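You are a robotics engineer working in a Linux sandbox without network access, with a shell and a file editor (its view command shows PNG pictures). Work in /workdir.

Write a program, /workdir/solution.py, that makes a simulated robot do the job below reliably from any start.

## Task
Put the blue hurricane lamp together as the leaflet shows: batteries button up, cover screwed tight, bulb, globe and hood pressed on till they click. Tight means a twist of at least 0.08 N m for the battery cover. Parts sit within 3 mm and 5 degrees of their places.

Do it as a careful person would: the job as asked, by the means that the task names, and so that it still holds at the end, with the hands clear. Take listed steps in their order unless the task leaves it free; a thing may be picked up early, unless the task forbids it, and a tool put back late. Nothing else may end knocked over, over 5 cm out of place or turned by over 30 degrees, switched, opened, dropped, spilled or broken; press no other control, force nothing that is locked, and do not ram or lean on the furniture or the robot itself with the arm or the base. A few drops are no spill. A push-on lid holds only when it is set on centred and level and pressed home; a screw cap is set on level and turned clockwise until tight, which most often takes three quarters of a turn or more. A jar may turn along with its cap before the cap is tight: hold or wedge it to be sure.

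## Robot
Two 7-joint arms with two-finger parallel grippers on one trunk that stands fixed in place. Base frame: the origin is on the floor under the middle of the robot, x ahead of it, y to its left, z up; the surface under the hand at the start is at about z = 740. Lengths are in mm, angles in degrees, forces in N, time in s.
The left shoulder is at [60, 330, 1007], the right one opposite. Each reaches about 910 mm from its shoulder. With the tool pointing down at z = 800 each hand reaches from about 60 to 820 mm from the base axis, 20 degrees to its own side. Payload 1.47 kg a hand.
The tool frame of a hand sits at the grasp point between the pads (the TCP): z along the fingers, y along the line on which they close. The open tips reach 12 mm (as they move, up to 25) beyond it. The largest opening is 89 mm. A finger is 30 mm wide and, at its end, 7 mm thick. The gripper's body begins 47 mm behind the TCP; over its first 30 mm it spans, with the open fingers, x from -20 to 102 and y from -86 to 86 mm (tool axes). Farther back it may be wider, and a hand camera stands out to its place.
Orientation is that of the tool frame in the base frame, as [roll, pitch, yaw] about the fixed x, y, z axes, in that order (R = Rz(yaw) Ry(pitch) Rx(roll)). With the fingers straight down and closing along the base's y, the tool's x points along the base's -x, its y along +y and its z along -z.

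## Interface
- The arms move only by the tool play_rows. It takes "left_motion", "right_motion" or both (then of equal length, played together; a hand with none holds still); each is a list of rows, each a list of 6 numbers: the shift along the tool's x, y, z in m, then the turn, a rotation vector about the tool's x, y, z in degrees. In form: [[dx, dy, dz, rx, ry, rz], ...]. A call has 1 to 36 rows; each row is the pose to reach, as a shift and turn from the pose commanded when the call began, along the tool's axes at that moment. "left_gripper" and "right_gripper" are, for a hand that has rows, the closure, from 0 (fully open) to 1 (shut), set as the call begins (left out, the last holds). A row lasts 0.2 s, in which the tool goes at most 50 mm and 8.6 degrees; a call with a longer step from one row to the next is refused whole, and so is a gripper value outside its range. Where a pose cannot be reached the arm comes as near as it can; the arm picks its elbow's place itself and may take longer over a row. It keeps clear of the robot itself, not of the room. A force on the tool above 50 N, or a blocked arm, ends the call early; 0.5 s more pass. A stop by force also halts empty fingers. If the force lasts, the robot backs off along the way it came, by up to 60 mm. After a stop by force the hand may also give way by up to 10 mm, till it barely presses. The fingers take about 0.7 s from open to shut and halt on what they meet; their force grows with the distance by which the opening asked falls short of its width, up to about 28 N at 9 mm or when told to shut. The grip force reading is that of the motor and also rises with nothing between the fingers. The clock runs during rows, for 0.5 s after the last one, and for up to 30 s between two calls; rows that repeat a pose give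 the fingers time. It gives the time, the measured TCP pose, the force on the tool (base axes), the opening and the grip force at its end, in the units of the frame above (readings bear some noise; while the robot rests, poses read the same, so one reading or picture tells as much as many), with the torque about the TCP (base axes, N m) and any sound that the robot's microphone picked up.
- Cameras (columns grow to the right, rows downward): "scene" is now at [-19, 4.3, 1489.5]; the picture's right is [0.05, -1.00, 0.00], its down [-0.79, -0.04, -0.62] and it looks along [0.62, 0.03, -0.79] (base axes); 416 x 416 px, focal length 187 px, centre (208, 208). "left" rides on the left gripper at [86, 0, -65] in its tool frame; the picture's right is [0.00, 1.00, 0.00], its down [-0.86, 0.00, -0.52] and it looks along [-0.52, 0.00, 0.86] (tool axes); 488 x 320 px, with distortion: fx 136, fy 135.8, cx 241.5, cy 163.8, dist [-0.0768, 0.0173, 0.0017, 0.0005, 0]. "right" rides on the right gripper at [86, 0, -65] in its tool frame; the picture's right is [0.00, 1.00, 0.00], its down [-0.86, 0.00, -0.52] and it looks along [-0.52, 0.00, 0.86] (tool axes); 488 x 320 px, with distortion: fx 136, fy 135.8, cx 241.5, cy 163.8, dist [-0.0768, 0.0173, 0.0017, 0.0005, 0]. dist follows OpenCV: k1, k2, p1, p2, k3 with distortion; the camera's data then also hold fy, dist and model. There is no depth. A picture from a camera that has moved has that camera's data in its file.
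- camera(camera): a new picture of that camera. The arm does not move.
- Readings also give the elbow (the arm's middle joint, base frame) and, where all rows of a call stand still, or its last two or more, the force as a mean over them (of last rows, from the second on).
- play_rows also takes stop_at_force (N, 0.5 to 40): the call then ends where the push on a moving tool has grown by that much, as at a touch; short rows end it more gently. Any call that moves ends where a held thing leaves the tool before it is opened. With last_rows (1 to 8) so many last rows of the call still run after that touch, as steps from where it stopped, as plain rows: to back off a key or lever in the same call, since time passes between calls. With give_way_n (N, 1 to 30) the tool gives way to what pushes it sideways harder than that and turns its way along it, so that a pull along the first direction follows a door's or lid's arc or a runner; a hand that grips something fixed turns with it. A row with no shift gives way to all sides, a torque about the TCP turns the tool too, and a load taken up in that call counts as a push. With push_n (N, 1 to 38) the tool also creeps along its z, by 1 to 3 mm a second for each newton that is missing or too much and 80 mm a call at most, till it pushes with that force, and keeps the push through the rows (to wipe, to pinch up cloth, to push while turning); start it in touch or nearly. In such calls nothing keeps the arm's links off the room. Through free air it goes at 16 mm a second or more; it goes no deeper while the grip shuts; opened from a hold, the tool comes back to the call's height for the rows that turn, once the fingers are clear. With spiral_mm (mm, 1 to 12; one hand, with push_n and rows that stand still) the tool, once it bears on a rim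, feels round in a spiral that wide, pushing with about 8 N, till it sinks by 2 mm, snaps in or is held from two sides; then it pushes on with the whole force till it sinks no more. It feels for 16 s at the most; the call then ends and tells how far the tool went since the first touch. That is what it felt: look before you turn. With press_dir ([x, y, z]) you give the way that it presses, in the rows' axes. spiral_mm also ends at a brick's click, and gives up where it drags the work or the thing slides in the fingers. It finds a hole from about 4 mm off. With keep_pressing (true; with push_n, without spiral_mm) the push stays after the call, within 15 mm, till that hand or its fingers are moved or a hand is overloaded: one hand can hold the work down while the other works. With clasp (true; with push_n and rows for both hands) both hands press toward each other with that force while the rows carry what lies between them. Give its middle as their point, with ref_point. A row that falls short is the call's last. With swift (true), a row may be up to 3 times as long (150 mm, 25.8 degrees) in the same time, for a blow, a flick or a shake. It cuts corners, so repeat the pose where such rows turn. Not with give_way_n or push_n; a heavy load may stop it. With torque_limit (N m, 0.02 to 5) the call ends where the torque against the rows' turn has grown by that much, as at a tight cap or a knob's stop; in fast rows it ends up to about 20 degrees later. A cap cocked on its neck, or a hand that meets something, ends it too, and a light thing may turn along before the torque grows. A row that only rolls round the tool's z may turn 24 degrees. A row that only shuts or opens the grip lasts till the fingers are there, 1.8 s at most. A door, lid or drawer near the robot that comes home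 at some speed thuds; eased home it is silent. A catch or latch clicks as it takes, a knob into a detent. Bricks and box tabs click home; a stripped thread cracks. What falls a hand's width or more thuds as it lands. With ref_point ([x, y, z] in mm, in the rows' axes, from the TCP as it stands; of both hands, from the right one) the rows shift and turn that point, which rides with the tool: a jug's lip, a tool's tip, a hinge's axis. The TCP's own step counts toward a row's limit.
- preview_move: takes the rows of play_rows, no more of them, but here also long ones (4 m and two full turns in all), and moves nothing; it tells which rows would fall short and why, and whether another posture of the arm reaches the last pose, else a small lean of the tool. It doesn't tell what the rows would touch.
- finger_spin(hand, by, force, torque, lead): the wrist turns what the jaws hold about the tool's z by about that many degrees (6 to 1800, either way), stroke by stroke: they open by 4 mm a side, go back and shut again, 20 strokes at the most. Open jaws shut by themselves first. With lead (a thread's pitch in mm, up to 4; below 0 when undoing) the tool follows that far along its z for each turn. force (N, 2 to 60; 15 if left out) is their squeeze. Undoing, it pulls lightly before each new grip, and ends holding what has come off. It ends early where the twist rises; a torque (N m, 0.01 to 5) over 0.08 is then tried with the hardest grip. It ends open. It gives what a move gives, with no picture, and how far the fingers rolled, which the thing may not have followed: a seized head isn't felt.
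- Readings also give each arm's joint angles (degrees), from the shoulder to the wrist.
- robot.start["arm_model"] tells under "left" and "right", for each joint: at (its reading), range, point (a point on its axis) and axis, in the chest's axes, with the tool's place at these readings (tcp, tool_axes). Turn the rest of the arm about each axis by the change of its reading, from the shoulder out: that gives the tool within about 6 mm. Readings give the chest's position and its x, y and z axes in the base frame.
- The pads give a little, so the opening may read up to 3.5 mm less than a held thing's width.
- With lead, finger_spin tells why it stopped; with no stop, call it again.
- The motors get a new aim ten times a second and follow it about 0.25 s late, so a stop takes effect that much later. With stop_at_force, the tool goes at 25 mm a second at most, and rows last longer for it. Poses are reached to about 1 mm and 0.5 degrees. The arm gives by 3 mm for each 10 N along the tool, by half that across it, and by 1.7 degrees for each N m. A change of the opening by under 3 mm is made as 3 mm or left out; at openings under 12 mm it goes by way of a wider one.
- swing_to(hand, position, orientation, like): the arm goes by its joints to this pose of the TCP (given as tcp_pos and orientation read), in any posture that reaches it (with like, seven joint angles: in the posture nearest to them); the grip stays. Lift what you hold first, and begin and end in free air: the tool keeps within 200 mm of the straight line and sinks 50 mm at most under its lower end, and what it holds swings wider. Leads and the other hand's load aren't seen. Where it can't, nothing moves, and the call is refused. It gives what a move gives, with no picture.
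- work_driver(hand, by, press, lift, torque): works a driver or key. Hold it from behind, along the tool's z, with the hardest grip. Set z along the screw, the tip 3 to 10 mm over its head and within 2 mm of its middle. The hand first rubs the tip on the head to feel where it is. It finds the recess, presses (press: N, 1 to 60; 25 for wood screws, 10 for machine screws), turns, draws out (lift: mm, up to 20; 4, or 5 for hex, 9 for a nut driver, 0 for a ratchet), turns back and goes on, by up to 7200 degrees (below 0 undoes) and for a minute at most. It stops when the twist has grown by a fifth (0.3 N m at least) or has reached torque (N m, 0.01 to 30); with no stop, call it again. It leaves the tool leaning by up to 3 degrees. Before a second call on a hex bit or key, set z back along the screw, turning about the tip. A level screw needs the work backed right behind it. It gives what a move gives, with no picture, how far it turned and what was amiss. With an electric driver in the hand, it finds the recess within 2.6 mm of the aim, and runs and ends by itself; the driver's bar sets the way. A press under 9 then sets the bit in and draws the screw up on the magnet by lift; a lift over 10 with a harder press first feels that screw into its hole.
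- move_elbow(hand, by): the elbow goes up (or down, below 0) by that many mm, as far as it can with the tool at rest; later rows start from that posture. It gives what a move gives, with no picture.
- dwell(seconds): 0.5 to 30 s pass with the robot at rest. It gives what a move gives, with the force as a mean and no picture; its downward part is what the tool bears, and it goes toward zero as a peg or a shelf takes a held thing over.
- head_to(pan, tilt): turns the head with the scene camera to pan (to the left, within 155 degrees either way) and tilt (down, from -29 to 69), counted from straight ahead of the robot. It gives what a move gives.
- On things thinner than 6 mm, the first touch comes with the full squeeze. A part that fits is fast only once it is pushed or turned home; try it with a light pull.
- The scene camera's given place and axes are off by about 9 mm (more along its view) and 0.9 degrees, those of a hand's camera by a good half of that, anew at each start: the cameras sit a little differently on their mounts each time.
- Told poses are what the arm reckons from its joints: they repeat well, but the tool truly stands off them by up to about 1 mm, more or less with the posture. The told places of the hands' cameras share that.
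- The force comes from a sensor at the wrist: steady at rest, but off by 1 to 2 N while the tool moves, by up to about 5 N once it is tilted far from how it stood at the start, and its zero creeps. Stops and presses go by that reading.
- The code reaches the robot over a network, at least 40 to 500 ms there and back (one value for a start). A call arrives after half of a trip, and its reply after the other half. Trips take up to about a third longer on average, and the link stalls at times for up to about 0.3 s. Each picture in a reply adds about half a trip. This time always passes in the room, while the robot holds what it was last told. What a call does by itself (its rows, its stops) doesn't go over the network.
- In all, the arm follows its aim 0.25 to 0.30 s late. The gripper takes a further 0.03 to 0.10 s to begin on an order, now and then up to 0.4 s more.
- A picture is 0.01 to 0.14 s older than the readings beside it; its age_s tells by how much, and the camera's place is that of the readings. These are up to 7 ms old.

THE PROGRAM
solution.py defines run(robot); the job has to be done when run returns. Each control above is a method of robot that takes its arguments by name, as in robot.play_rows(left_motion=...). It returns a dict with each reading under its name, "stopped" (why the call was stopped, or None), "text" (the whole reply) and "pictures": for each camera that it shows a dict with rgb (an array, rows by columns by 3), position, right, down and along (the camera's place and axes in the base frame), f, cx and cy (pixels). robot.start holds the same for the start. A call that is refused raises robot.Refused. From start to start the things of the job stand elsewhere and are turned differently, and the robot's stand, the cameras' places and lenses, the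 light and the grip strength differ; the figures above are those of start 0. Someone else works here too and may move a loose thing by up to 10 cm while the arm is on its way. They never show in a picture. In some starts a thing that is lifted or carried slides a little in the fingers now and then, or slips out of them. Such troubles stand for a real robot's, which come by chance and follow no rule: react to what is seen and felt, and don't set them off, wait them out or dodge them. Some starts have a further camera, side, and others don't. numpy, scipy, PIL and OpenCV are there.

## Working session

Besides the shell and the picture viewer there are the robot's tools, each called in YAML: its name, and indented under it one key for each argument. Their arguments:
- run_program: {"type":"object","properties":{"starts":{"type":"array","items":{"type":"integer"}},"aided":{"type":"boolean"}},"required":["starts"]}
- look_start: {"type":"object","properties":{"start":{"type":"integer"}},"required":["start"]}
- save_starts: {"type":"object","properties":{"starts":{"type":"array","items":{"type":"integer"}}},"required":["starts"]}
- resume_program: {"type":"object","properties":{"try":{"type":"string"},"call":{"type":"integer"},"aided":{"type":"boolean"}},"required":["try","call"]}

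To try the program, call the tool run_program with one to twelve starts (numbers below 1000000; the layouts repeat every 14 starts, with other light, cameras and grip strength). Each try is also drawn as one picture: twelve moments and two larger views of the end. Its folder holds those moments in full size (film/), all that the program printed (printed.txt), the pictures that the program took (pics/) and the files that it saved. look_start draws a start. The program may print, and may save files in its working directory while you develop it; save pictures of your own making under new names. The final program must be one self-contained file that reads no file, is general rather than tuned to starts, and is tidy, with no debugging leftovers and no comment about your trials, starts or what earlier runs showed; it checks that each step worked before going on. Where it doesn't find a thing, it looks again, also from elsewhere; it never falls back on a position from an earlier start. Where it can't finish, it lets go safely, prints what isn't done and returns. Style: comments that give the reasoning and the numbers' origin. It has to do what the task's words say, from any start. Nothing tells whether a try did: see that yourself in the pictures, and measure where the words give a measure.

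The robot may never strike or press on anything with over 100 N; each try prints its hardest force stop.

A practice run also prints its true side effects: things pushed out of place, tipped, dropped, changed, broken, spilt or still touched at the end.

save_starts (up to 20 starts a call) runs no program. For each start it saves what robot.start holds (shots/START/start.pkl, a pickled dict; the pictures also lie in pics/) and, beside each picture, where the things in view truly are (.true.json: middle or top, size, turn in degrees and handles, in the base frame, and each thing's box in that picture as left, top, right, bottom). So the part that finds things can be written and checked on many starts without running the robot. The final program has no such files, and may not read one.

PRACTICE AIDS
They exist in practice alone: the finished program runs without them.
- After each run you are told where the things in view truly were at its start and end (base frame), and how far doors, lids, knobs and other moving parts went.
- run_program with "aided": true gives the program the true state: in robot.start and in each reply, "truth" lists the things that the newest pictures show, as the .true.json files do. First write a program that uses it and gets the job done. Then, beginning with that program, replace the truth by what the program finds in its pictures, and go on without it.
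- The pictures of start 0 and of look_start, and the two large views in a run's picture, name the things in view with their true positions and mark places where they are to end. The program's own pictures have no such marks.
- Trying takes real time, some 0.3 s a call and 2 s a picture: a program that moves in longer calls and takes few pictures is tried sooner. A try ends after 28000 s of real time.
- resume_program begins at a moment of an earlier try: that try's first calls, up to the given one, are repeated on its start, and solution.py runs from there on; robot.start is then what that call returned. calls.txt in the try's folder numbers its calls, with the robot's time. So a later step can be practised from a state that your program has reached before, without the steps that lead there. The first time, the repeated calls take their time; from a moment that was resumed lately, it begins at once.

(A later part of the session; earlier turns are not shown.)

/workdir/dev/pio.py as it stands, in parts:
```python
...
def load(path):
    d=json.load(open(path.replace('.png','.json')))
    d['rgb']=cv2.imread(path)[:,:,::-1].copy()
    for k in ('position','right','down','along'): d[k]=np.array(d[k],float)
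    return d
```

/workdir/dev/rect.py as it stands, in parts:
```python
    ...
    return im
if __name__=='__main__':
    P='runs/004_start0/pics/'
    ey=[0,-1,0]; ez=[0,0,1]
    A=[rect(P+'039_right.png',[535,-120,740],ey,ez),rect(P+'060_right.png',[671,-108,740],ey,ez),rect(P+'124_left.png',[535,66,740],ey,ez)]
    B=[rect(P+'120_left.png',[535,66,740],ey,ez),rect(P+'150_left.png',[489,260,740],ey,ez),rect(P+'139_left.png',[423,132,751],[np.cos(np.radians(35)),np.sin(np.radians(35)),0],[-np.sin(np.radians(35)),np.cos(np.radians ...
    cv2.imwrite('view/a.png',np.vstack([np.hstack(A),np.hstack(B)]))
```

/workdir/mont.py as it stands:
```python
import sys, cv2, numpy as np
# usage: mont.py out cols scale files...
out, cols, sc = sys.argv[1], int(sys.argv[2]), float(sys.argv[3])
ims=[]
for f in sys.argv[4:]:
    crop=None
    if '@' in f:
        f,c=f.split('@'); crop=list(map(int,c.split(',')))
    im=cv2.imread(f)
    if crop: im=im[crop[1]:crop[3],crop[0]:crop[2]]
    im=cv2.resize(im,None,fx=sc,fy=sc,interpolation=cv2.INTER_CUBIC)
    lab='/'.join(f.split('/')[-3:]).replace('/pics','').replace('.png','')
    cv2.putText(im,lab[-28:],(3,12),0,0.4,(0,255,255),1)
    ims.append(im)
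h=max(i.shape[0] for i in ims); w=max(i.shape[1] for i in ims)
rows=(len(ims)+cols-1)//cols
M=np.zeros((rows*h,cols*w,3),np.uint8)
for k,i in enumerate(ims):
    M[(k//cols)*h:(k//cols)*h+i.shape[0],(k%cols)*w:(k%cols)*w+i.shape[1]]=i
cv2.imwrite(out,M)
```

View /workdir/view/a.png

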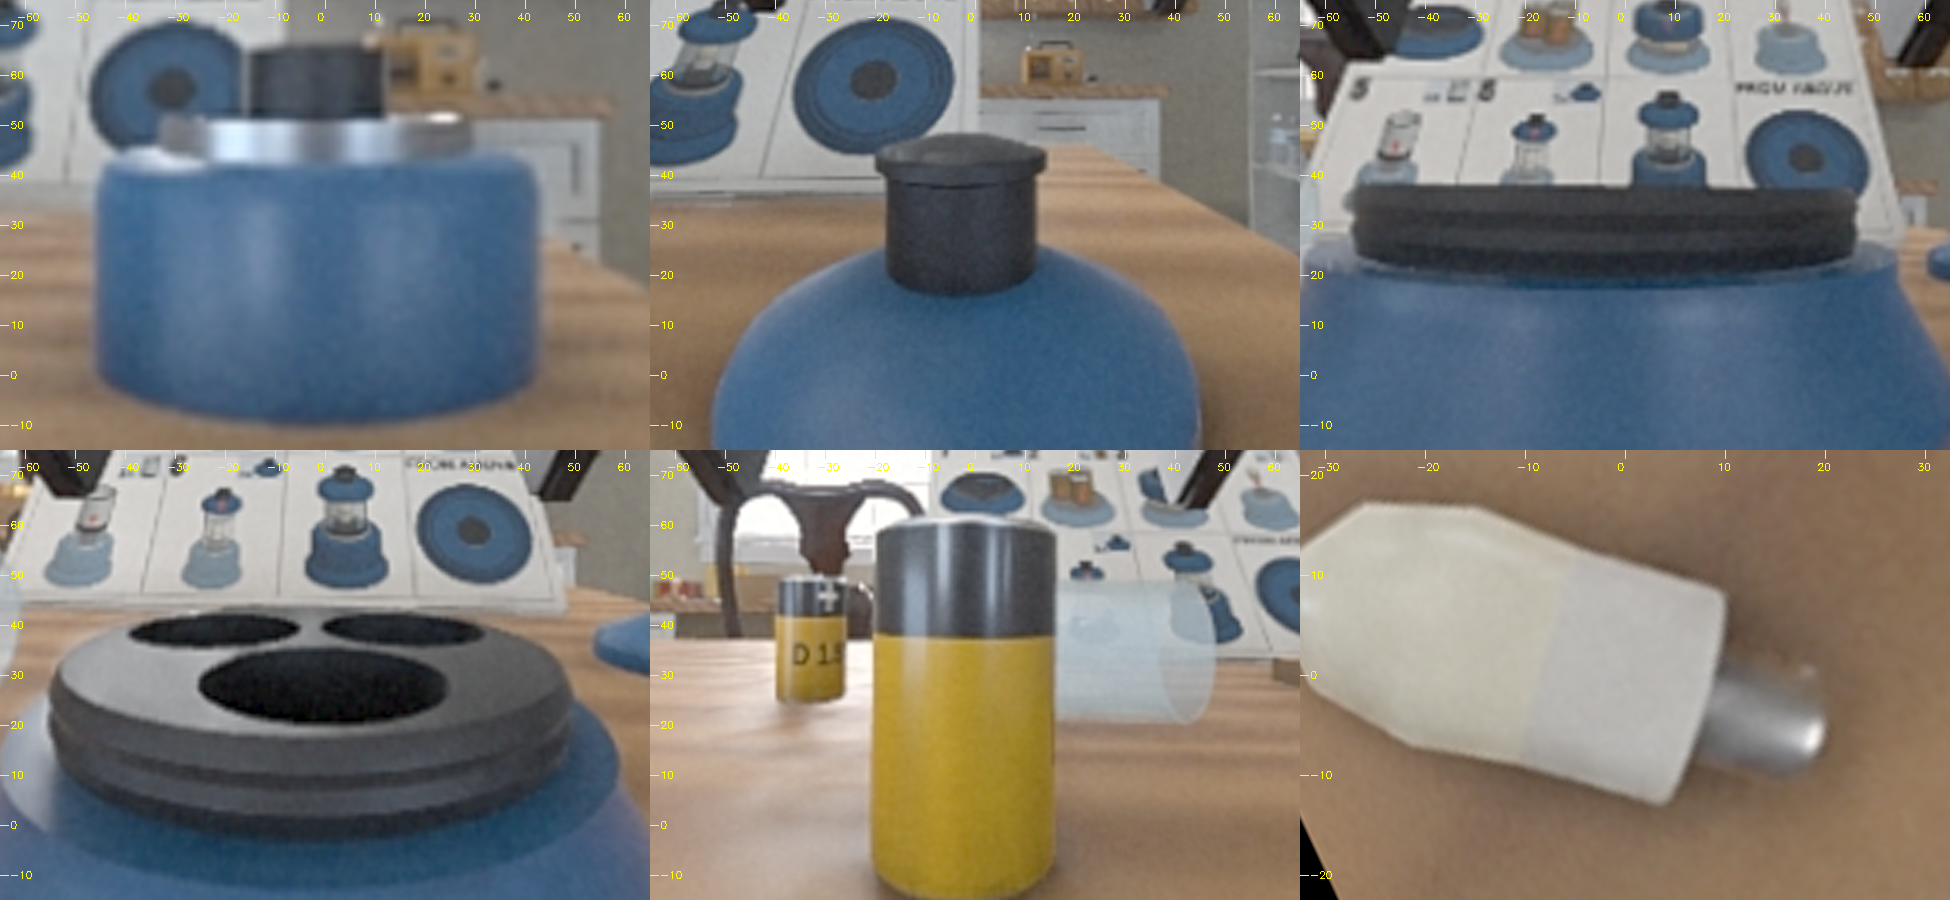

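save_starts:
  starts: [14,15,16,17,18,19,20,21,22,23,24,25,26,27,28,29,30,31,32,33]

```text
shots/14: start.pkl, pics/000_scene.true.json, pics/000_right.true.json, pics/000_left.true.json, pics/000_side.true.json
shots/15: start.pkl, pics/000_scene.true.json, pics/000_right.true.json, pics/000_left.true.json, pics/000_side.true.json
shots/16: start.pkl, pics/000_scene.true.json, pics/000_right.true.json, pics/000_left.true.json, pics/000_side.true.json
shots/17: start.pkl, pics/000_scene.true.json, pics/000_right.true.json, pics/000_left.true.json, pics/000_side.true.json
shots/18: start.pkl, pics/000_scene.true.json, pics/000_right.true.json, pics/000_left.true.json
shots/19: start.pkl, pics/000_scene.true.json, pics/000_right.true.json, pics/000_left.true.json, pics/000_side.true.json
shots/20: start.pkl, pics/000_scene.true.json, pics/000_right.true.json, pics/000_left.true.json, pics/000_side.true.json
shots/21: start.pkl, pics/000_scene.true.json, pics/000_right.true.json, pics/000_left.true.json
shots/22: start.pkl, pics/000_scene.true.json, pics/000_right.true.json, pics/000_left.true.json
shots/23: start.pkl, pics/000_scene.true.json, pics/000_right.true.json, pics/000_left.true.json, pics/000_side.true.json
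shots/24: start.pkl, pics/000_scene.true.json, pics/000_right.true.json, pics/000_left.true.json, pics/000_side.true.json
shots/25: start.pkl, pics/000_scene.true.json, pics/000_right.true.json, pics/000_left.true.json
shots/26: start.pkl, pics/000_scene.true.json, pics/000_right.true.json, pics/000_left.true.json
shots/27: start.pkl, pics/000_scene.true.json, pics/000_right.true.json, pics/000_left.true.json, pics/000_side.true.json
shots/28: start.pkl, pics/000_scene.true.json, pics/000_right.true.json, pics/000_left.true.json, pics/000_side.true.json
shots/29: start.pkl, pics/000_scene.true.json, pics/000_right.true.json, pics/000_left.true.json
shots/30: start.pkl, pics/000_scene.true.json, pics/000_right.true.json, pics/000_left.true.json, pics/000_side.true.json
shots/31: start.pkl, pics/000_scene.true.json, pics/000_right.true.json, pics/000_left.true.json, pics/000_side.true.json
shots/32: start.pkl, pics/000_scene.true.json, pics/000_right.true.json, pics/000_left.true.json, pics/000_side.true.json
shots/33: start.pkl, pics/000_scene.true.json, pics/000_right.true.json, pics/000_left.true.json
```

```bash
cd /workdir; python3 mont.py view/a.png 6 0.8 $(for i in $(seq 0 33); do echo shots/$i/pics/000_left.png@30,20,400,240; done)
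```

```text
(no output)
```

View /workdir/view/a.png

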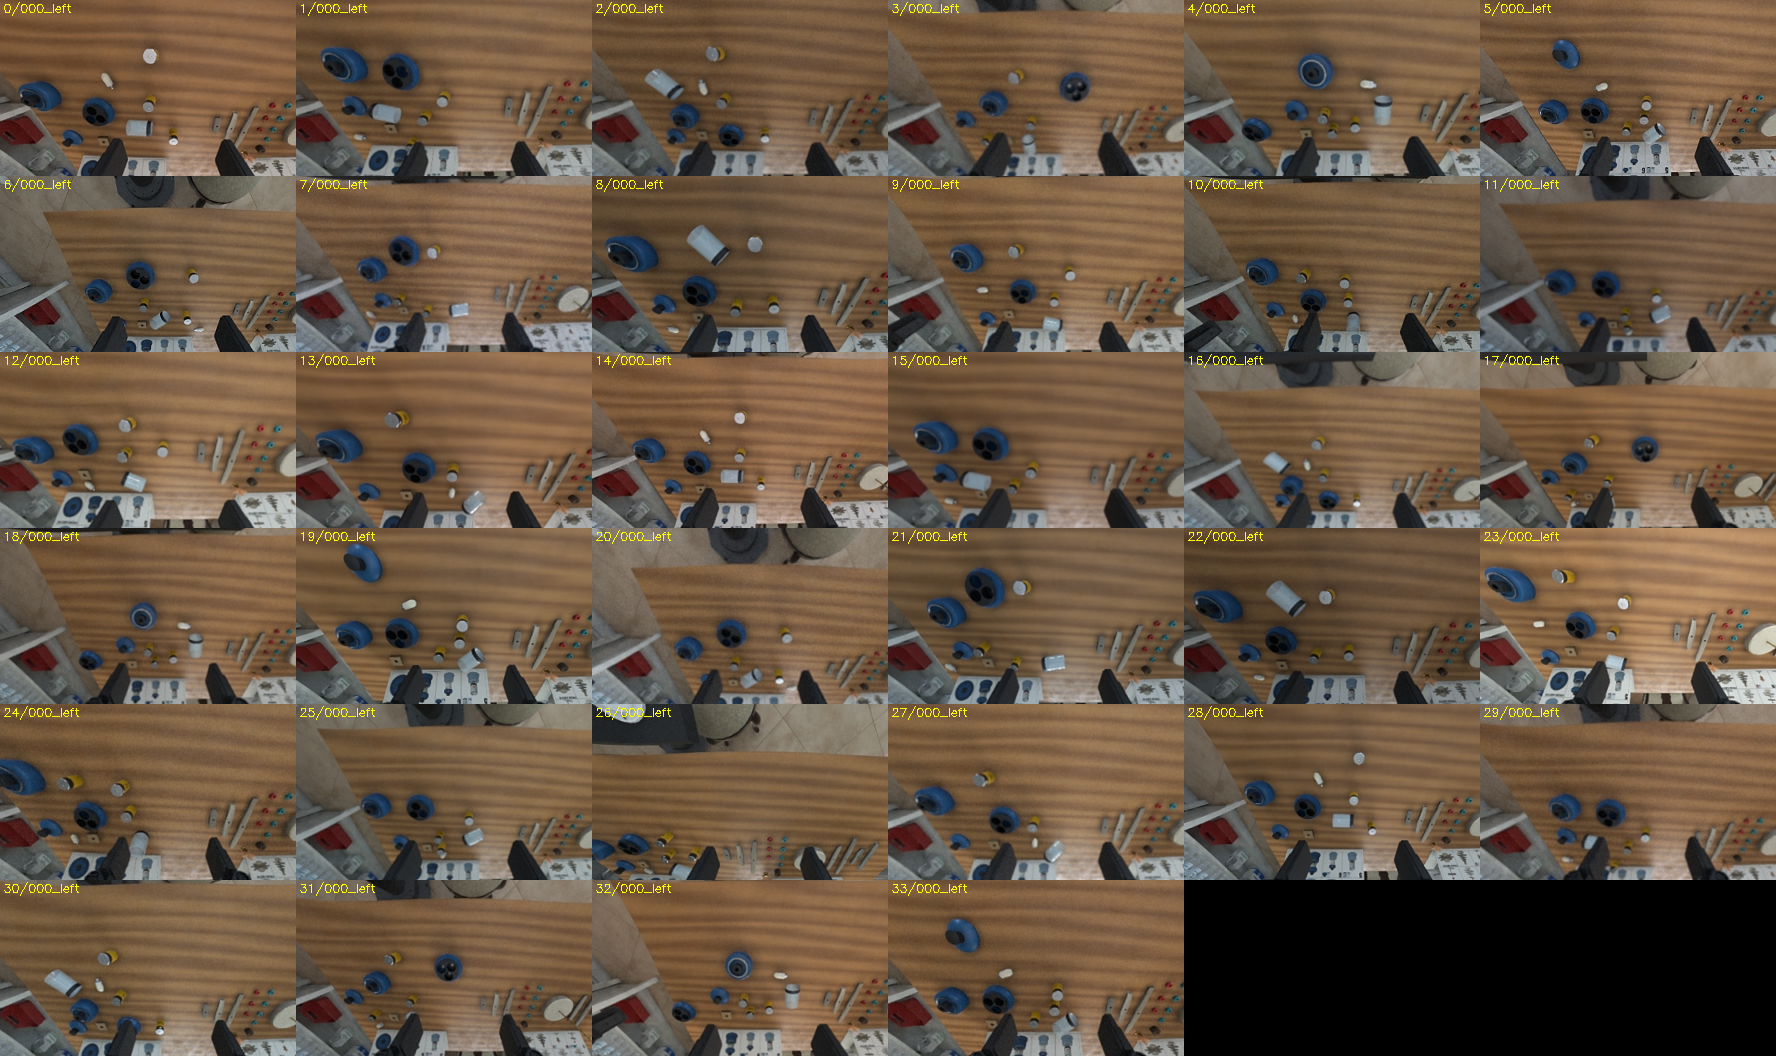

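```bash
cd /workdir; python3 - <<'E'
import pickle, json, glob, numpy as np
for s in list(range(34)):
    st=pickle.load(open(f'shots/{s}/start.pkl','rb'))
    th={}
    for f in glob.glob(f'shots/{s}/pics/*.true.json'):
        for t in json.load(open(f))['things']:
            th[t['name']]=t
    g=lambda n:(th[n]['centre'],th[n]['yaw']) if n in th else None
    print(s,s%14,g('lamp base'),g('lamp bulb'),g('bulb holder'),g('leaflet'),st['left_tcp_pos'],st['right_tcp_pos'],st['pictures']['left']['f'],st['pictures']['right']['f'],st['left_joint angles'][::2])
E
```

```text
0 0 ([535.0, 66.0, 760.0], -145.0) ([423.0, 132.0, 751.0], -55.0) None None [424.2, 325.2, 1023.8] [375.8, -111.2, 1068.1] 136.0 136.0 [69.3, -51.5, -31.9, -149.7]
1 1 ([514.0, 150.0, 760.0], 21.0) ([781.0, -133.0, 751.0], -3.0) ([730.0, 40.0, 748.0], -90.0) None [549.3, 356.2, 1034.8] [445.1, -128.4, 987.7] 136.0 136.0 [103.1, -79.8, -41.8, -152.3]
2 2 ([732.0, 268.0, 760.0], -138.0) ([516.0, 201.0, 751.0], -100.0) ([730.0, 140.0, 748.0], -90.0) None [492.5, 401.3, 1051.5] [511.7, -30.5, 996.7] 136.0 136.0 [-87.5, 65.3, 22.4, 152.0]
3 3 ([466.0, 452.0, 760.0], 160.0) ([793.0, 33.0, 751.0], 40.0) ([730.0, 140.0, 748.0], -90.0) None [421.6, 383.2, 1075.6] [462.0, -20.6, 986.5] 136.0 136.0 [-65.8, 42.6, 21.9, 150.2]
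4 4 ([661.0, -174.0, 760.0], -18.0) ([478.0, 283.0, 751.0], 80.0) ([680.0, 40.0, 748.0], -90.0) None [467.2, 244.2, 1029.2] [431.5, -167.8, 1038.6] 136.0 136.0 [74.6, -53.6, -18.6, -152.1]
5 5 ([560.0, 100.0, 760.0], -90.0) ([462.0, 149.0, 751.0], -148.0) None None [439.3, 327.3, 1060.6] [381.2, -89.1, 1064.0] 136.0 136.0 [-54.5, 43.0, 19.7, 162.0]
6 6 ([512.0, 67.0, 760.0], -127.0) ([821.0, 338.0, 751.0], -9.0) None None [427.4, 177.3, 1077.7] [444.0, -130.1, 1057.0] 136.0 136.0 [58.3, -29.9, -9.2, -149.0]
7 7 ([392.0, 124.0, 760.0], 100.0) ([715.0, -160.0, 751.0], -41.0) ([680.0, 40.0, 748.0], -90.0) None [405.8, 352.4, 1094.7] [382.2, -87.2, 1056.4] 136.0 136.0 [-62.9, 40.7, 23.5, 151.9]
8 8 ([562.0, 77.0, 760.0], -18.0) ([762.0, -113.0, 751.0], -31.0) ([680.0, 40.0, 748.0], -90.0) ([844.0, 185.0, 873.0], -89.0) [458.7, 286.1, 994.1] [385.4, -69.2, 1088.2] 136.0 136.0 [53.6, -42.2, -14.0, -161.7]
9 9 ([557.0, 128.0, 760.0], 35.0) ([546.0, -48.0, 751.0], -9.0) ([680.0, 40.0, 748.0], -90.0) None [414.3, 274.4, 1076.0] [461.7, -33.5, 1010.3] 136.0 136.0 [71.9, -44.9, -25.6, -145.6]
10 10 ([580.0, 66.0, 760.0], 83.0) ([689.0, -47.0, 751.0], -81.0) ([680.0, 40.0, 748.0], -90.0) None [390.7, 247.8, 1055.0] [457.2, -71.5, 1008.3] 136.0 136.0 [81.3, -46.0, -31.3, -134.3]
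11 11 ([509.0, 51.0, 760.0], -25.0) ([785.0, 118.0, 751.0], -138.0) ([730.0, 40.0, 748.0], -90.0) None [408.0, 219.6, 1050.9] [447.7, -117.3, 1021.0] 136.0 136.0 [83.0, -48.2, -28.1, -135.4]
12 12 ([536.0, 85.0, 760.0], 109.0) ([742.0, 36.0, 751.0], -49.0) None None [512.5, 394.2, 1056.6] [386.0, -66.6, 1094.2] 136.0 136.0 [-90.3, 71.7, 18.0, 157.2]
13 13 ([556.0, 117.0, 760.0], 12.0) ([671.0, 220.0, 751.0], -85.0) ([680.0, 40.0, 748.0], -90.0) None [458.8, 273.4, 989.5] [370.1, -127.2, 1073.5] 136.0 136.0 [57.1, -44.0, -14.5, -159.6]
14 0 ([535.0, 66.0, 760.0], -145.0) ([423.0, 132.0, 751.0], -55.0) ([680.0, 40.0, 748.0], -90.0) None [398.5, 336.0, 1083.0] [452.9, -94.4, 1033.6] 136.0 136.0 [75.9, -46.8, -35.4, -143.4]
15 1 ([514.0, 150.0, 760.0], 21.0) ([781.0, -133.0, 751.0], -3.0) None None [475.0, 364.2, 1022.5] [387.6, -57.2, 1069.3] 136.0 136.0 [-53.3, 43.1, 12.1, 164.9]
16 2 ([732.0, 268.0, 760.0], -138.0) ([516.0, 201.0, 751.0], -100.0) ([730.0, 140.0, 748.0], -90.0) None [379.3, 400.0, 1082.9] [461.8, -29.2, 1058.9] 136.0 136.0 [-38.6, 19.2, 9.9, 157.2]
17 3 ([466.0, 452.0, 760.0], 160.0) ([793.0, 33.0, 751.0], 40.0) ([730.0, 140.0, 748.0], -90.0) None [385.4, 469.7, 1094.5] [460.9, 34.8, 997.5] 136.0 136.0 [-41.8, 14.2, 6.1, 150.7]
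18 4 ([661.0, -174.0, 760.0], -18.0) ([478.0, 283.0, 751.0], 80.0) None None [405.5, 223.5, 1081.4] [423.7, -185.6, 1054.2] 136.0 136.0 [36.5, -15.4, -6.2, -156.8]
19 5 ([560.0, 100.0, 760.0], -90.0) ([462.0, 149.0, 751.0], -148.0) ([680.0, 40.0, 748.0], -90.0) ([832.0, 203.0, 873.0], -88.0) [487.1, 317.2, 1012.1] [388.2, -47.0, 1048.4] 136.0 136.0 [-87.6, 112.1, -41.8, -143.8]
20 6 ([512.0, 67.0, 760.0], -127.0) ([821.0, 338.0, 751.0], -9.0) None None [426.6, 177.5, 1038.1] [445.4, -124.9, 1023.1] 136.0 136.0 [39.3, -14.6, -4.2, -153.8]
21 7 ([392.0, 124.0, 760.0], 100.0) ([715.0, -160.0, 751.0], -41.0) ([680.0, 40.0, 748.0], -90.0) None [462.5, 343.2, 1030.6] [448.6, -113.1, 1042.4] 136.0 136.0 [-57.5, 47.2, 17.3, 162.9]
22 8 ([562.0, 77.0, 760.0], -18.0) ([762.0, -113.0, 751.0], -31.0) ([680.0, 40.0, 748.0], -90.0) None [453.8, 341.6, 1029.0] [460.7, -47.5, 1034.2] 136.0 136.0 [64.5, -53.5, -25.1, -159.3]
23 9 ([557.0, 128.0, 760.0], 35.0) ([546.0, -48.0, 751.0], -9.0) ([680.0, 40.0, 748.0], -90.0) None [481.9, 398.5, 1067.6] [391.0, -24.5, 1078.8] 136.0 136.0 [-55.8, 41.2, 9.2, 162.8]
24 10 ([580.0, 66.0, 760.0], 83.0) ([689.0, -47.0, 751.0], -81.0) ([680.0, 40.0, 748.0], -90.0) None [482.0, 347.2, 1002.8] [381.6, -87.1, 1088.9] 136.0 136.0 [-65.1, 55.9, 17.2, 163.3]
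25 11 ([509.0, 51.0, 760.0], -25.0) ([785.0, 118.0, 751.0], -138.0) None None [400.4, 232.1, 1082.4] [383.6, -79.4, 1064.1] 136.0 136.0 [83.6, -46.0, -28.3, -135.2]
26 12 ([536.0, 85.0, 760.0], 109.0) ([742.0, 36.0, 751.0], -49.0) ([680.0, 40.0, 748.0], -90.0) None [291.4, 657.0, 1016.5] [385.5, -69.7, 1067.9] 136.0 136.0 [-34.9, -17.7, -5.0, 129.6]
27 13 ([556.0, 117.0, 760.0], 12.0) ([671.0, 220.0, 751.0], -85.0) ([680.0, 40.0, 748.0], -90.0) None [430.6, 316.2, 1030.5] [436.6, -153.0, 1002.4] 136.0 136.0 [69.5, -51.2, -29.7, -150.3]
28 0 ([535.0, 66.0, 760.0], -145.0) ([423.0, 132.0, 751.0], -55.0) ([680.0, 40.0, 748.0], -90.0) None [428.7, 258.3, 1094.6] [389.2, -42.5, 1075.1] 136.0 136.0 [55.4, -34.5, -14.0, -155.4]
29 1 ([514.0, 150.0, 760.0], 21.0) ([781.0, -133.0, 751.0], -3.0) None None [414.1, 294.2, 1028.6] [388.8, -47.2, 1064.1] 136.0 136.0 [65.8, -45.9, -26.6, -148.9]
30 2 ([732.0, 268.0, 760.0], -138.0) ([516.0, 201.0, 751.0], -100.0) ([730.0, 140.0, 748.0], -90.0) None [444.5, 461.3, 1025.2] [458.3, -64.9, 1005.0] 136.0 136.0 [-78.3, 50.6, 18.8, 144.8]
31 3 ([466.0, 452.0, 760.0], 160.0) ([793.0, 33.0, 751.0], 40.0) ([730.0, 140.0, 748.0], -90.0) None [422.1, 515.2, 1094.9] [461.7, 27.5, 1029.2] 136.0 136.0 [-83.5, 45.8, 15.3, 139.1]
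32 4 ([661.0, -174.0, 760.0], -18.0) ([478.0, 283.0, 751.0], 80.0) ([680.0, 40.0, 748.0], -90.0) None [409.7, 214.8, 1094.1] [450.3, -107.1, 1016.7] 136.0 136.0 [67.9, -37.5, -16.8, -145.2]
33 5 ([560.0, 100.0, 760.0], -90.0) ([462.0, 149.0, 751.0], -148.0) ([680.0, 40.0, 748.0], -90.0) ([832.0, 203.0, 873.0], -88.0) [433.3, 311.7, 996.7] [390.0, -33.1, 1074.7] 136.0 136.0 [78.8, -58.1, -38.3, -143.2]
```

```bash
cd /workdir; cat > dev/core0.py <<'E'
import numpy as np, cv2
from scipy.spatial.transform import Rotation
TABLE=740.
UP=np.array([0.,0,1])
WOOD, BLUE, DARK, YELLOW, PALE, BLACK, ANY, HIDDEN = range(8)
def unit(v):
    v=np.asarray(v,float); return v/np.maximum(np.linalg.norm(v,axis=-1,keepdims=True),1e-12)
def spin(v): return Rotation.from_rotvec(v).as_matrix()
def turn(axis,deg): return spin(unit(axis)*np.radians(deg))

class Shape:
    def __init__(self,name,lathes,holes=()):
        self.name=name; self.lathes=lathes; self.holes=holes
        rows=[]
        for li,((cx,cy),prof) in enumerate(lathes):
            for k in range(len(prof)-1):
                (r0,z0,m),(r1,z1,_)=prof[k],prof[k+1]
                rows.append((cx,cy,r0,z0,r1,z1,m,li,k))
        self.seg=np.array(rows,float)
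        self.height=self.seg[:,[3,5]].max(); self.radius=self.seg[:,[2,4]].max()
    def cast(self,eye,d):
        cx,cy,r0,z0,r1,z1,mat=self.seg[:,:7].T
        ox,oy=eye[0]-cx,eye[1]-cy
        dx,dy,dz=d[:,:1],d[:,1:2],d[:,2:]
        flat=z1==z0
        slope=(r1-r0)/np.where(flat,1,z1-z0)
        ro=r0+slope*(eye[2]-z0)
        a=dx*dx+dy*dy-(slope*dz)**2; b=ox*dx+oy*dy-ro*slope*dz; c=ox*ox+oy*oy-ro*ro
        with np.errstate(invalid='ignore',divide='ignore'):
            root=np.sqrt(b*b-a*c); best=np.full(a.shape,np.inf)
            for t in ((-b-root)/a,(-b+root)/a):
                z=eye[2]+t*dz
                best=np.where(~flat&(t>0)&((z-z0)*(z-z1)<=0)&(t<best),t,best)
            t=(z0-eye[2])/dz; r=np.hypot(ox+t*dx,oy+t*dy)
            hit=flat&(t>0)&((r-r0)*(r-r1)<=0)
            for hx,hy,hr,hz in self.holes:
                hit&=(z0!=hz)|(np.hypot(eye[0]-hx+t*dx,eye[1]-hy+t*dy)>hr)
            best=np.where(hit,t,best)
        k=best.argmin(1)
        return best[np.arange(len(d)),k],mat[k].astype(int)
    def outline(self,eye,step):
        """returns P,T and (lathe,k,t,phi)"""
        out=[]
        for li,((cx,cy),prof) in enumerate(self.lathes):
            prof=np.array(prof,float); r,z,m=prof.T
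            ex,ey=eye[0]-cx,eye[1]-cy; rho,az=np.hypot(ex,ey),np.arctan2(ey,ex)
            nr,nz=np.diff(z),-np.diff(r)
            A=nr*rho; B=nz*(eye[2]-z[:-1])-nr*r[:-1]     # facing = A cos(phi-az)+B
            for k in range(len(r)):
                if r[k]>0:
                    phi=np.linspace(0,2*np.pi,max(8,int(2*np.pi*r[k]/step)),endpoint=False)
                    if 0<k<len(r)-1:
                        f0=A[k-1]*np.cos(phi-az)+B[k-1]>0; f1=A[k]*np.cos(phi-az)+B[k]>0
                        phi=phi[(f0!=f1)|(f0&(m[k]!=m[k-1]))]
                    c,s=np.cos(phi),np.sin(phi); o=np.ones_like(c)
                    out.append(np.c_[cx+r[k]*c,cy+r[k]*s,z[k]*o,-s,c,0*o,li*o,k*o,0*o,phi])
                if k<len(r)-1 and abs(B[k])<abs(A[k]):
                    n=int(np.hypot(nr[k],nz[k])/step+.5); t=(np.arange(n)+.5)/max(n,1); o=np.ones_like(t)
                    for phi in az+np.arccos(-B[k]/A[k])*np.array([1,-1]):
                        c,s=np.cos(phi),np.sin(phi); rr=r[k]-t*nz[k]
                        out.append(np.c_[cx+rr*c,cy+rr*s,z[k]+t*nr[k],-nz[k]*c*o,-nz[k]*s*o,nr[k]*o,li*o,k*o,t,phi*o])
        out=np.vstack(out)
        return out[:,:3],unit(out[:,3:6]),out[:,6:]

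class Part:
    def __init__(self,shape,p,R=np.eye(3)):
        self.shape=shape; self.p=np.array(p,float); self.R=np.array(R,float)
    def cast(self,eye,d):
        return self.shape.cast(self.R.T@(eye-self.p),d@self.R)

class View:
    def __init__(self,pic,mount,width=88.8):
        self.rgb=pic['rgb']; self.mount=mount; self.width=width
        self.told_R=Rotation.from_matrix(np.array([pic['right'],pic['down'],pic['along']]).T).as_matrix()
        self.told_p=np.array(pic['position'],float)
        self.f=np.array([pic['f'],pic.get('fy',pic['f'])]); self.c=np.array([pic['cx'],pic['cy']]); self.dist=pic.get('dist',[0]*5)
        self.own=np.zeros(6); self.place()
        self.img=cv2.GaussianBlur(self.rgb.astype(np.float32),(0,0),0.5)
    def place(self):
        m=self.mount+self.own
        self.p=self.told_p+self.told_R@m[:3]; self.R=self.told_R@spin(m[3:])
    def project(self,P):
        q=(P-self.p)@self.R; z=np.maximum(q[...,2],1e-3)
        x,y=q[...,0]/z,q[...,1]/z; k1,k2,p1,p2,k3=self.dist; r2=x*x+y*y
        g=1+r2*(k1+r2*(k2+r2*k3))
        return np.stack([x*g+2*p1*x*y+p2*(r2+2*x*x),y*g+p1*(r2+2*y*y)+2*p2*x*y],-1)*self.f+self.c
    def sample(self,img,uv):
        uv=np.clip(uv,-10,2000).astype(np.float32)
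        return cv2.remap(img,uv[...,0],uv[...,1],cv2.INTER_CUBIC,borderMode=cv2.BORDER_REPLICATE)
    def inside(self,uv,m=4):
        h,w=self.rgb.shape[:2]
        return (uv[...,0]>m)&(uv[...,0]<w-1-m)&(uv[...,1]>m)&(uv[...,1]<h-1-m)

def edges(view,part,others=(),px=2.5,off=1.5):
    eye=part.R.T@(view.p-part.p)
    dist=np.linalg.norm(eye-[0,0,part.shape.height/2])
    L,T,info=part.shape.outline(eye,px*dist/view.f[0])
    P=part.p+L@part.R.T; T=T@part.R.T
    ray=P-view.p; rng=np.linalg.norm(ray,axis=1); N=unit(np.cross(T,ray))
    uv=view.project(P); tang=unit(view.project(P+.1*T)-uv); n=tang[:,::-1]*[1,-1]
    rate=((view.project(P+.1*N)-uv)*n).sum(1)/.1
    N=N/np.where(abs(rate)<1e-3,1e-3,rate)[:,None]
    d=unit(np.vstack([ray,ray-off*N,ray+off*N]))
    t,m=part.cast(view.p,d); mine=np.isfinite(t); m[~mine]=WOOD
    for o in others:
        t2,m2=o.cast(view.p,d); near=t2<t; t[near]=t2[near]; m[near]=m2[near]; mine[near]=False
    t,m,mine=t.reshape(3,-1),m.reshape(3,-1),mine.reshape(3,-1)
    ok=(t[0]>rng-2.5)&(m[1]!=m[2])&(mine[1]|mine[2])&view.inside(uv)
    return dict(L=L[ok],P=P[ok],uv=uv[ok],n=n[ok],a=m[1][ok],b=m[2][ok],info=info[ok])
E
cat > dev/geomfit.py <<'E'
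import sys; sys.path.insert(0,'dev')
from core0 import *; from pio import load
import pickle
def shapes(g):
    G=type('G',(),g)
    wells=[(G.wd*np.cos(a),G.wd*np.sin(a)) for a in np.radians([0,120,240])]
    base=Shape('base',[((0,0),[(0,0,BLUE),(G.b_r0,0,BLUE),(G.b_r0,G.b_z1,BLUE),(G.b_r2,G.b_z2,BLUE),(G.b_rn0,G.b_z2,DARK),(G.b_rn,G.b_z3,DARK),(G.b_rn,G.b_z4,DARK),(G.b_rt,G.b_zt,DARK),(0,G.b_zt,DARK)])]+
        [(w,[(G.wr,G.b_zt,BLACK),(G.wr,G.wz,BLACK),(G.cr,G.wz,PALE),(0,G.wz,PALE)]) for w in wells],holes=[(w[0],w[1],G.wr,G.b_zt) for w in wells])
    cover=Shape('cover',[((0,0),[(0,0,BLUE),(G.c_r0,0,BLUE),(G.c_r1,G.c_z1,BLUE),(G.c_r2,G.c_z2,BLUE),(G.c_ro,G.c_z2,PALE),(G.c_ro,G.c_zr,PALE),(G.c_ri,G.c_zr,DARK),(G.c_ri,G.c_z2,BLUE),(G.c_rs,G.c_z2,DARK),(G.c_rs,G.c_zt,DARK),(G.c_rh,G.c_zt,BLACK),(G.c_rh,54,BLACK),(0,54,BLACK)])])
    hood=Shape('hood',[((0,0),[(0,0,BLUE),(G.h_r0,0,BLUE),(G.h_r1,4,BLUE),(G.h_r2,9,BLUE),(G.h_r3,14,BLUE),(G.h_r4,19,BLUE),(G.h_rk,G.h_zk,DARK),(G.h_rk,G.h_zc,DARK),(G.h_rc,G.h_zc,DARK),(G.h_rc,G.h_zd,DARK),(8,G.h_zt,DARK),(0,G.h_zt,DARK)])])
    bat=Shape('battery',[((0,0),[(0,0,PALE),(G.t_r,0,YELLOW),(G.t_r,G.t_z1,DARK),(G.t_r,G.t_z2,PALE),(G.t_r2,G.t_z3,PALE),(0,G.t_z3,PALE)])])
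    bulb=Shape('bulb',[((0,0),[(0,0,PALE),(G.u_rp,0,PALE),(G.u_rp,G.u_z1,PALE),(G.u_rn,G.u_z1,PALE),(G.u_rn,G.u_z2,PALE),(G.u_r3,G.u_z3,PALE),(G.u_r4,G.u_z4,PALE),(G.u_r5,G.u_z5,PALE),(0,G.u_z6,PALE)])])
    globe=Shape('globe',[((0,0),[(0,8,PALE),(G.g_ri,8,DARK),(G.g_ri,0,DARK),(G.g_r0,0,DARK),(G.g_r0,G.g_z1,PALE),(G.g_r1,G.g_z1+1,PALE),(G.g_r1,G.g_zt,PALE),(0,G.g_zt,PALE)])])
    return dict(base=base,cover=cover,hood=hood,battery=bat,bulb=bulb,globe=globe)
g=dict(wd=21.5,b_r0=55,b_z1=3,b_r2=50,b_z2=26,b_rn0=43,b_rn=44.5,b_z3=29,b_z4=37,b_rt=43,b_zt=40,wr=17.2,wz=5,cr=4.5,
 c_r0=48,c_r1=48,c_z1=41,c_r2=44,c_z2=44,c_ro=33,c_ri=30,c_zr=52,c_rs=15,c_zt=66,c_rh=5,
 h_r0=42,h_r1=41,h_r2=37,h_r3=31,h_r4=22,h_rk=14,h_zk=22,h_zc=40,h_rc=16,h_zd=44,h_zt=47,
 t_r=16.5,t_z1=38,t_z2=58.5,t_r2=15.5,t_z3=59.5,u_rp=4,u_z1=12,u_rn=9.5,u_z2=25,u_r3=11.5,u_z3=35,u_r4=10,u_z4=43,u_r5=4.5,u_z5=50,u_z6=51,
 g_ri=26,g_r0=29,g_z1=12,g_r1=29,g_zt=85)
def lying(c,axis_az,h,tilt=90):
    R=turn(UP,axis_az)@turn([0,1,0],tilt); return np.array(c,float)-R[:,2]*h/2,R
P='runs/004_start0/pics/'
mounts=dict(left=np.zeros(6),right=np.zeros(6))
S=shapes(g)
parts=dict(base=Part(S['base'],[535,66,740],turn(UP,-145+90+0)),cover1=Part(S['cover'],[557,-112,740]),cover2=Part(S['cover'],[535,-120,740]),hood=Part(S['hood'],[671,-108,740]),
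  b1=Part(S['battery'],[489,260,740]),b2=Part(S['battery'],[627,339,740]),bulb=Part(S['bulb'],*lying([423,132,751],-55-90,51,88)),globe=Part(S['globe'],*lying([590,216,769],7-90,85)))
use={'007_right':'cover1 base','014_right':'cover1','026_right':'cover1 hood','032_right':'cover1 base','036_right':'cover1 base','039_right':'cover1','043_right':'cover1','049_right':'hood','053_right':'hood','056_right':'hood','060_right':'hood',
 '066_right':'hood cover2','072_right':'base hood globe','079_right':'base','085_right':'base cover2 hood',
 '093_left':'base hood globe','099_left':'base bulb b1','105_left':'base','111_left':'base bulb globe b1','117_left':'base globe','120_left':'base','124_left':'base','130_left':'bulb b1','133_left':'bulb b1','139_left':'bulb b1','145_left':'bulb','150_left':'b1','156_left':'b1','162_left':'globe b2','167_left':'globe b1','173_left':'globe b2','179_left':'hood'}
views={k:View(load(P+k+'.png'),mounts[k[4:]]) for k in use}
def match(v,e,reach):
    s=np.arange(-reach-1,reach+1.01,.5)
    prof=v.sample(v.img,e['uv'][:,None]+s[None,:,None]*e['n'][:,None])
    prof=np.sqrt(np.maximum(prof,0)+5)
    gr=np.linalg.norm(prof[:,2:]-prof[:,:-2],axis=2); s=s[1:-1]
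    w=gr*np.exp(-.5*(s/(reach*.8))**2); k=w[:,1:-1].argmax(1)+1; i=np.arange(len(k))
    a,b,c=gr[i,k-1],gr[i,k],gr[i,k+1]; den=a-2*b+c
    d=s[k]+.5*np.clip(.5*(a-c)/np.where(den<-1e-6,den,-1e9),-1,1)
    return d,np.clip(b/1.0,0,1)*(b>=a)*(b>=c)
def local(shape,info):
    L=np.zeros((len(info),3))
    for li,((cx,cy),prof) in enumerate(shape.lathes):
        m=info[:,0]==li; pr=np.array(prof+[prof[-1]],float); k=info[m,1].astype(int); t=info[m,2:3]; phi=info[m,3]
        rz=pr[k,:2]*(1-t)+pr[k+1,:2]*t
        L[m]=np.c_[cx+rz[:,0]*np.cos(phi),cy+rz[:,0]*np.sin(phi),rz[:,1]]
    return L
def draw(keys,out,s=3,cols=4,size=150):
    ims=[]
    for k,nm in keys:
        v=views[k]; e=edges(v,parts[nm],[o for n,o in parts.items() if n!=nm and n in use[k].split()])
        c=(e['uv'].min(0)+e['uv'].max(0))/2; sc=min(8,size*s/(np.ptp(e['uv'],axis=0).max()+16))
        M=np.array([[sc,0,size*s/2-sc*c[0]],[0,sc,size*s/2-sc*c[1]]])
        im=cv2.warpAffine((255*(v.rgb/255.)**.7).astype(np.uint8)[:,:,::-1].copy(),M,(size*s,size*s),flags=cv2.INTER_CUBIC)
        for q in e['uv']@M[:,:2].T+M[:,2]: cv2.circle(im,(int(q[0]+.5),int(q[1]+.5)),1,(0,0,255),-1)
        cv2.putText(im,k,(3,12),0,.4,(0,255,255)); ims.append(im)
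    while len(ims)%cols: ims.append(ims[0]*0)
    cv2.imwrite(out,np.vstack([np.hstack(ims[i:i+cols]) for i in range(0,len(ims),cols)]))
g0=dict(g); gk=list(g); pk=list(parts); vk=list(views)
intr=np.zeros(3)
def step(reach,free_g,own=True):
    global S
    n=12+6*len(pk)+6*len(vk)+len(gk)+3; H=np.zeros((n,n)); B=np.zeros(n); G0=n-len(gk)-3
    Sd={}
    if free_g:
        for k in gk: Sd[k]=shapes({**g,k:g[k]+.01})
    rs=[]
    for vi,k in enumerate(vk):
        v=views[k]; v.place()
        for nm in use[k].split():
            p=parts[nm]; e=edges(v,p,[parts[o] for o in use[k].split() if o!=nm])
            ok=~((e['uv'][:,1]>188)&(abs(abs(e['uv'][:,0]-241)-75)<35))
            e={a:b[ok] for a,b in e.items()}
            if len(e['uv'])<5: continue
            d,w=match(v,e,reach); w=w/(1+(d/(reach*.25))**2)/.5**2; rs.append(d)
            gr=np.stack([((v.project(e['P']+.1*a)-e['uv'])*e['n']).sum(1)/.1 for a in np.eye(3)],1)
            J=np.zeros((len(d),n)); Jc=-np.c_[gr@v.told_R,np.cross(e['P']-v.p,gr)@v.R]
            o=0 if k[4:]=='left' else 6; J[:,o:o+6]=Jc
            o=12+6*len(pk)+6*vi; J[:,o:o+6]=Jc
            o=12+6*pk.index(nm); J[:,o:o+6]=np.c_[gr,np.cross(e['P']-p.p,gr)]
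            J[:,-3:-1]=e['n']; J[:,-1]=((e['uv']-v.c)*e['n']).sum(1)
            for gi,kk in enumerate(gk):
                if kk in Sd: J[:,G0+gi]=(((local(Sd[kk][p.shape.name],e['info'])-e['L'])/.01@p.R.T)*gr).sum(1)
            H+=J.T@(J*w[:,None]); B+=J.T@(w*d)
    sig=np.zeros(n); cur=np.zeros(n)
    sig[:12]=[5,5,5,.02,.02,.02]*2; cur[:12]=np.r_[mounts['left'],mounts['right']]
    for i,nm in enumerate(pk):
        o=12+6*i
        if nm in('bulb','globe'): sig[o:o+6]=[5,5,1,.05,.05,.1]
        else: sig[o:o+6]=[5,5,.02,1e-4,1e-4,.2]; cur[o+2]=parts[nm].p[2]-740
    for i,k in enumerate(vk):
        o=12+6*len(pk)+6*i; sig[o:o+6]=np.array([.4,.4,.4,.001,.001,.001])*(1 if own else 1e-3); cur[o:o+6]=views[k].own
    sig[G0:-3]=1.5; cur[G0:-3]=[g[k]-g0[k] for k in gk]
    sig[-3:]=np.array([1,1,.01])*(1 if FREE_INTR else 1e-4); cur[-3:]=intr
    x=np.linalg.solve(H+np.diag(sig**-2.),B-cur/sig**2)
    mounts['left']+=x[:6]; mounts['right']+=x[6:12]
    for i,nm in enumerate(pk):
        o=12+6*i; parts[nm].p+=x[o:o+3]; parts[nm].R=spin(x[o+3:o+6])@parts[nm].R
    intr[:]+=x[-3:]
    for i,k in enumerate(vk):
        o=12+6*len(pk)+6*i; views[k].own+=x[o:o+6]; views[k].place(); views[k].c+=x[-3:-1]; views[k].f*=1+x[-1]
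    for i,k in enumerate(gk): g[k]+=x[G0+i]
    S=shapes(g)
    for p in parts.values(): p.shape=S[p.shape.name]
    return np.median(abs(np.concatenate(rs)))
FREE_INTR=False
if __name__=='__main__':
    np.set_printoptions(precision=2,suppress=True,linewidth=200)
    parts['base'].R=turn(UP,float(sys.argv[1]))
    for r in [8,8,8,6,6,6,4,4,4]: step(r,False,False)
    for r in [4,3,3,3,2,2,2,2]: m=step(r,True)
    FREE_INTR=True
    for r in [2]*6: m=step(r,True)
    print(m,'intr',intr*[1,1,100]); print({h:np.r_[m[:3],np.degrees(m[3:])] for h,m in mounts.items()})
    for k,p in parts.items(): print(k,p.p,p.p+p.R[:,2]*p.shape.height/2,p.R[:,2],np.degrees(np.arctan2(p.R[1,0],p.R[0,0])))
    print({k:round(float(v),1) for k,v in g.items()})
    print('own',np.array([np.r_[v.own[:3],np.degrees(v.own[3:])] for v in views.values()]).std(0))
    draw([('093_left','base'),('117_left','base'),('120_left','base'),('124_left','base'),('066_right','cover2'),('007_right','cover1'),('036_right','cover1'),('056_right','hood'),('133_left','bulb'),('139_left','bulb'),('162_left','globe'),('156_left','b1')],'view/a.png')
E
time python3 dev/geomfit.py -175
```

```text
0.21865057200193405 intr [-0.15 -0.59 -0.2 ]
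{'left': array([-3.1 ,  1.59,  6.66,  0.07,  0.21, -1.03]), 'right': array([-3.8 , -2.05,  1.71, -0.18,  0.18, -0.08])}
base [534.99  65.69 740.  ] [535.03  65.73 759.85] [0. 0. 1.] -174.63983733504446
cover1 [ 553.   -121.43  740.  ] [ 553.01 -121.42  772.75] [0. 0. 1.] 56.653473234141885
cover2 [ 536.07 -120.88  740.  ] [ 536.07 -120.88  772.74] [0. 0. 1.] 25.2262426378316
hood [ 671.18 -108.45  740.  ] [ 671.17 -108.44  762.89] [-0.  0.  1.] -40.138623318151126
b1 [487.92 260.01 740.01] [487.92 260.01 769.11] [0. 0. 1.] 23.634031841887438
b2 [627.18 339.06 740.  ] [627.17 339.06 769.1 ] [-0. -0.  1.] 5.902054624800872
bulb [446.43 140.36 748.94] [421.45 131.22 750.37] [-0.94 -0.34  0.05] -149.69585310042615
globe [592.   258.26 768.61] [590.19 216.29 768.55] [-0.04 -1.   -0.  ] -0.4511288650793527
{'wd': 21.7, 'b_r0': 52.8, 'b_z1': 1.8, 'b_r2': 48.3, 'b_z2': 28.1, 'b_rn0': 40.2, 'b_rn': 44.4, 'b_z3': 36.9, 'b_z4': 37.2, 'b_rt': 40.4, 'b_zt': 39.7, 'wr': 16.9, 'wz': 6.9, 'cr': 6.2, 'c_r0': 47.8, 'c_r1': 47.1, 'c_z1': 38.8, 'c_r2': 42.8, 'c_z2': 42.7, 'c_ro': 33.9, 'c_ri': 30.5, 'c_zr': 49.7, 'c_rs': 15.1, 'c_zt': 65.5, 'c_rh': 6.3, 'h_r0': 41.9, 'h_r1': 42.5, 'h_r2': 40.3, 'h_r3': 32.0, 'h_r4': 22.7, 'h_rk': 14.6, 'h_zk': 21.4, 'h_zc': 40.6, 'h_rc': 16.8, 'h_zd': 43.0, 'h_zt': 45.8, 't_r': 16.4, 't_z1': 39.6, 't_z2': 56.6, 't_r2': 15.5, 't_z3': 58.2, 'u_rp': 3.3, 'u_z1': 12.4, 'u_rn': 10.6, 'u_z2': 26.2, 'u_r3': 11.6, 'u_z3': 36.5, 'u_r4': 10.2, 'u_z4': 42.2, 'u_r5': 7.6, 'u_z5': 47.8, 'u_z6': 53.3, 'g_ri': 26.0, 'g_r0': 28.7, 'g_z1': 14.4, 'g_r1': 29.0, 'g_zt': 84.0}
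own [0.46 0.51 0.52 0.04 0.04 0.04]
real	0m10.460s
user	0m18.680s
sys	0m0.345s
```

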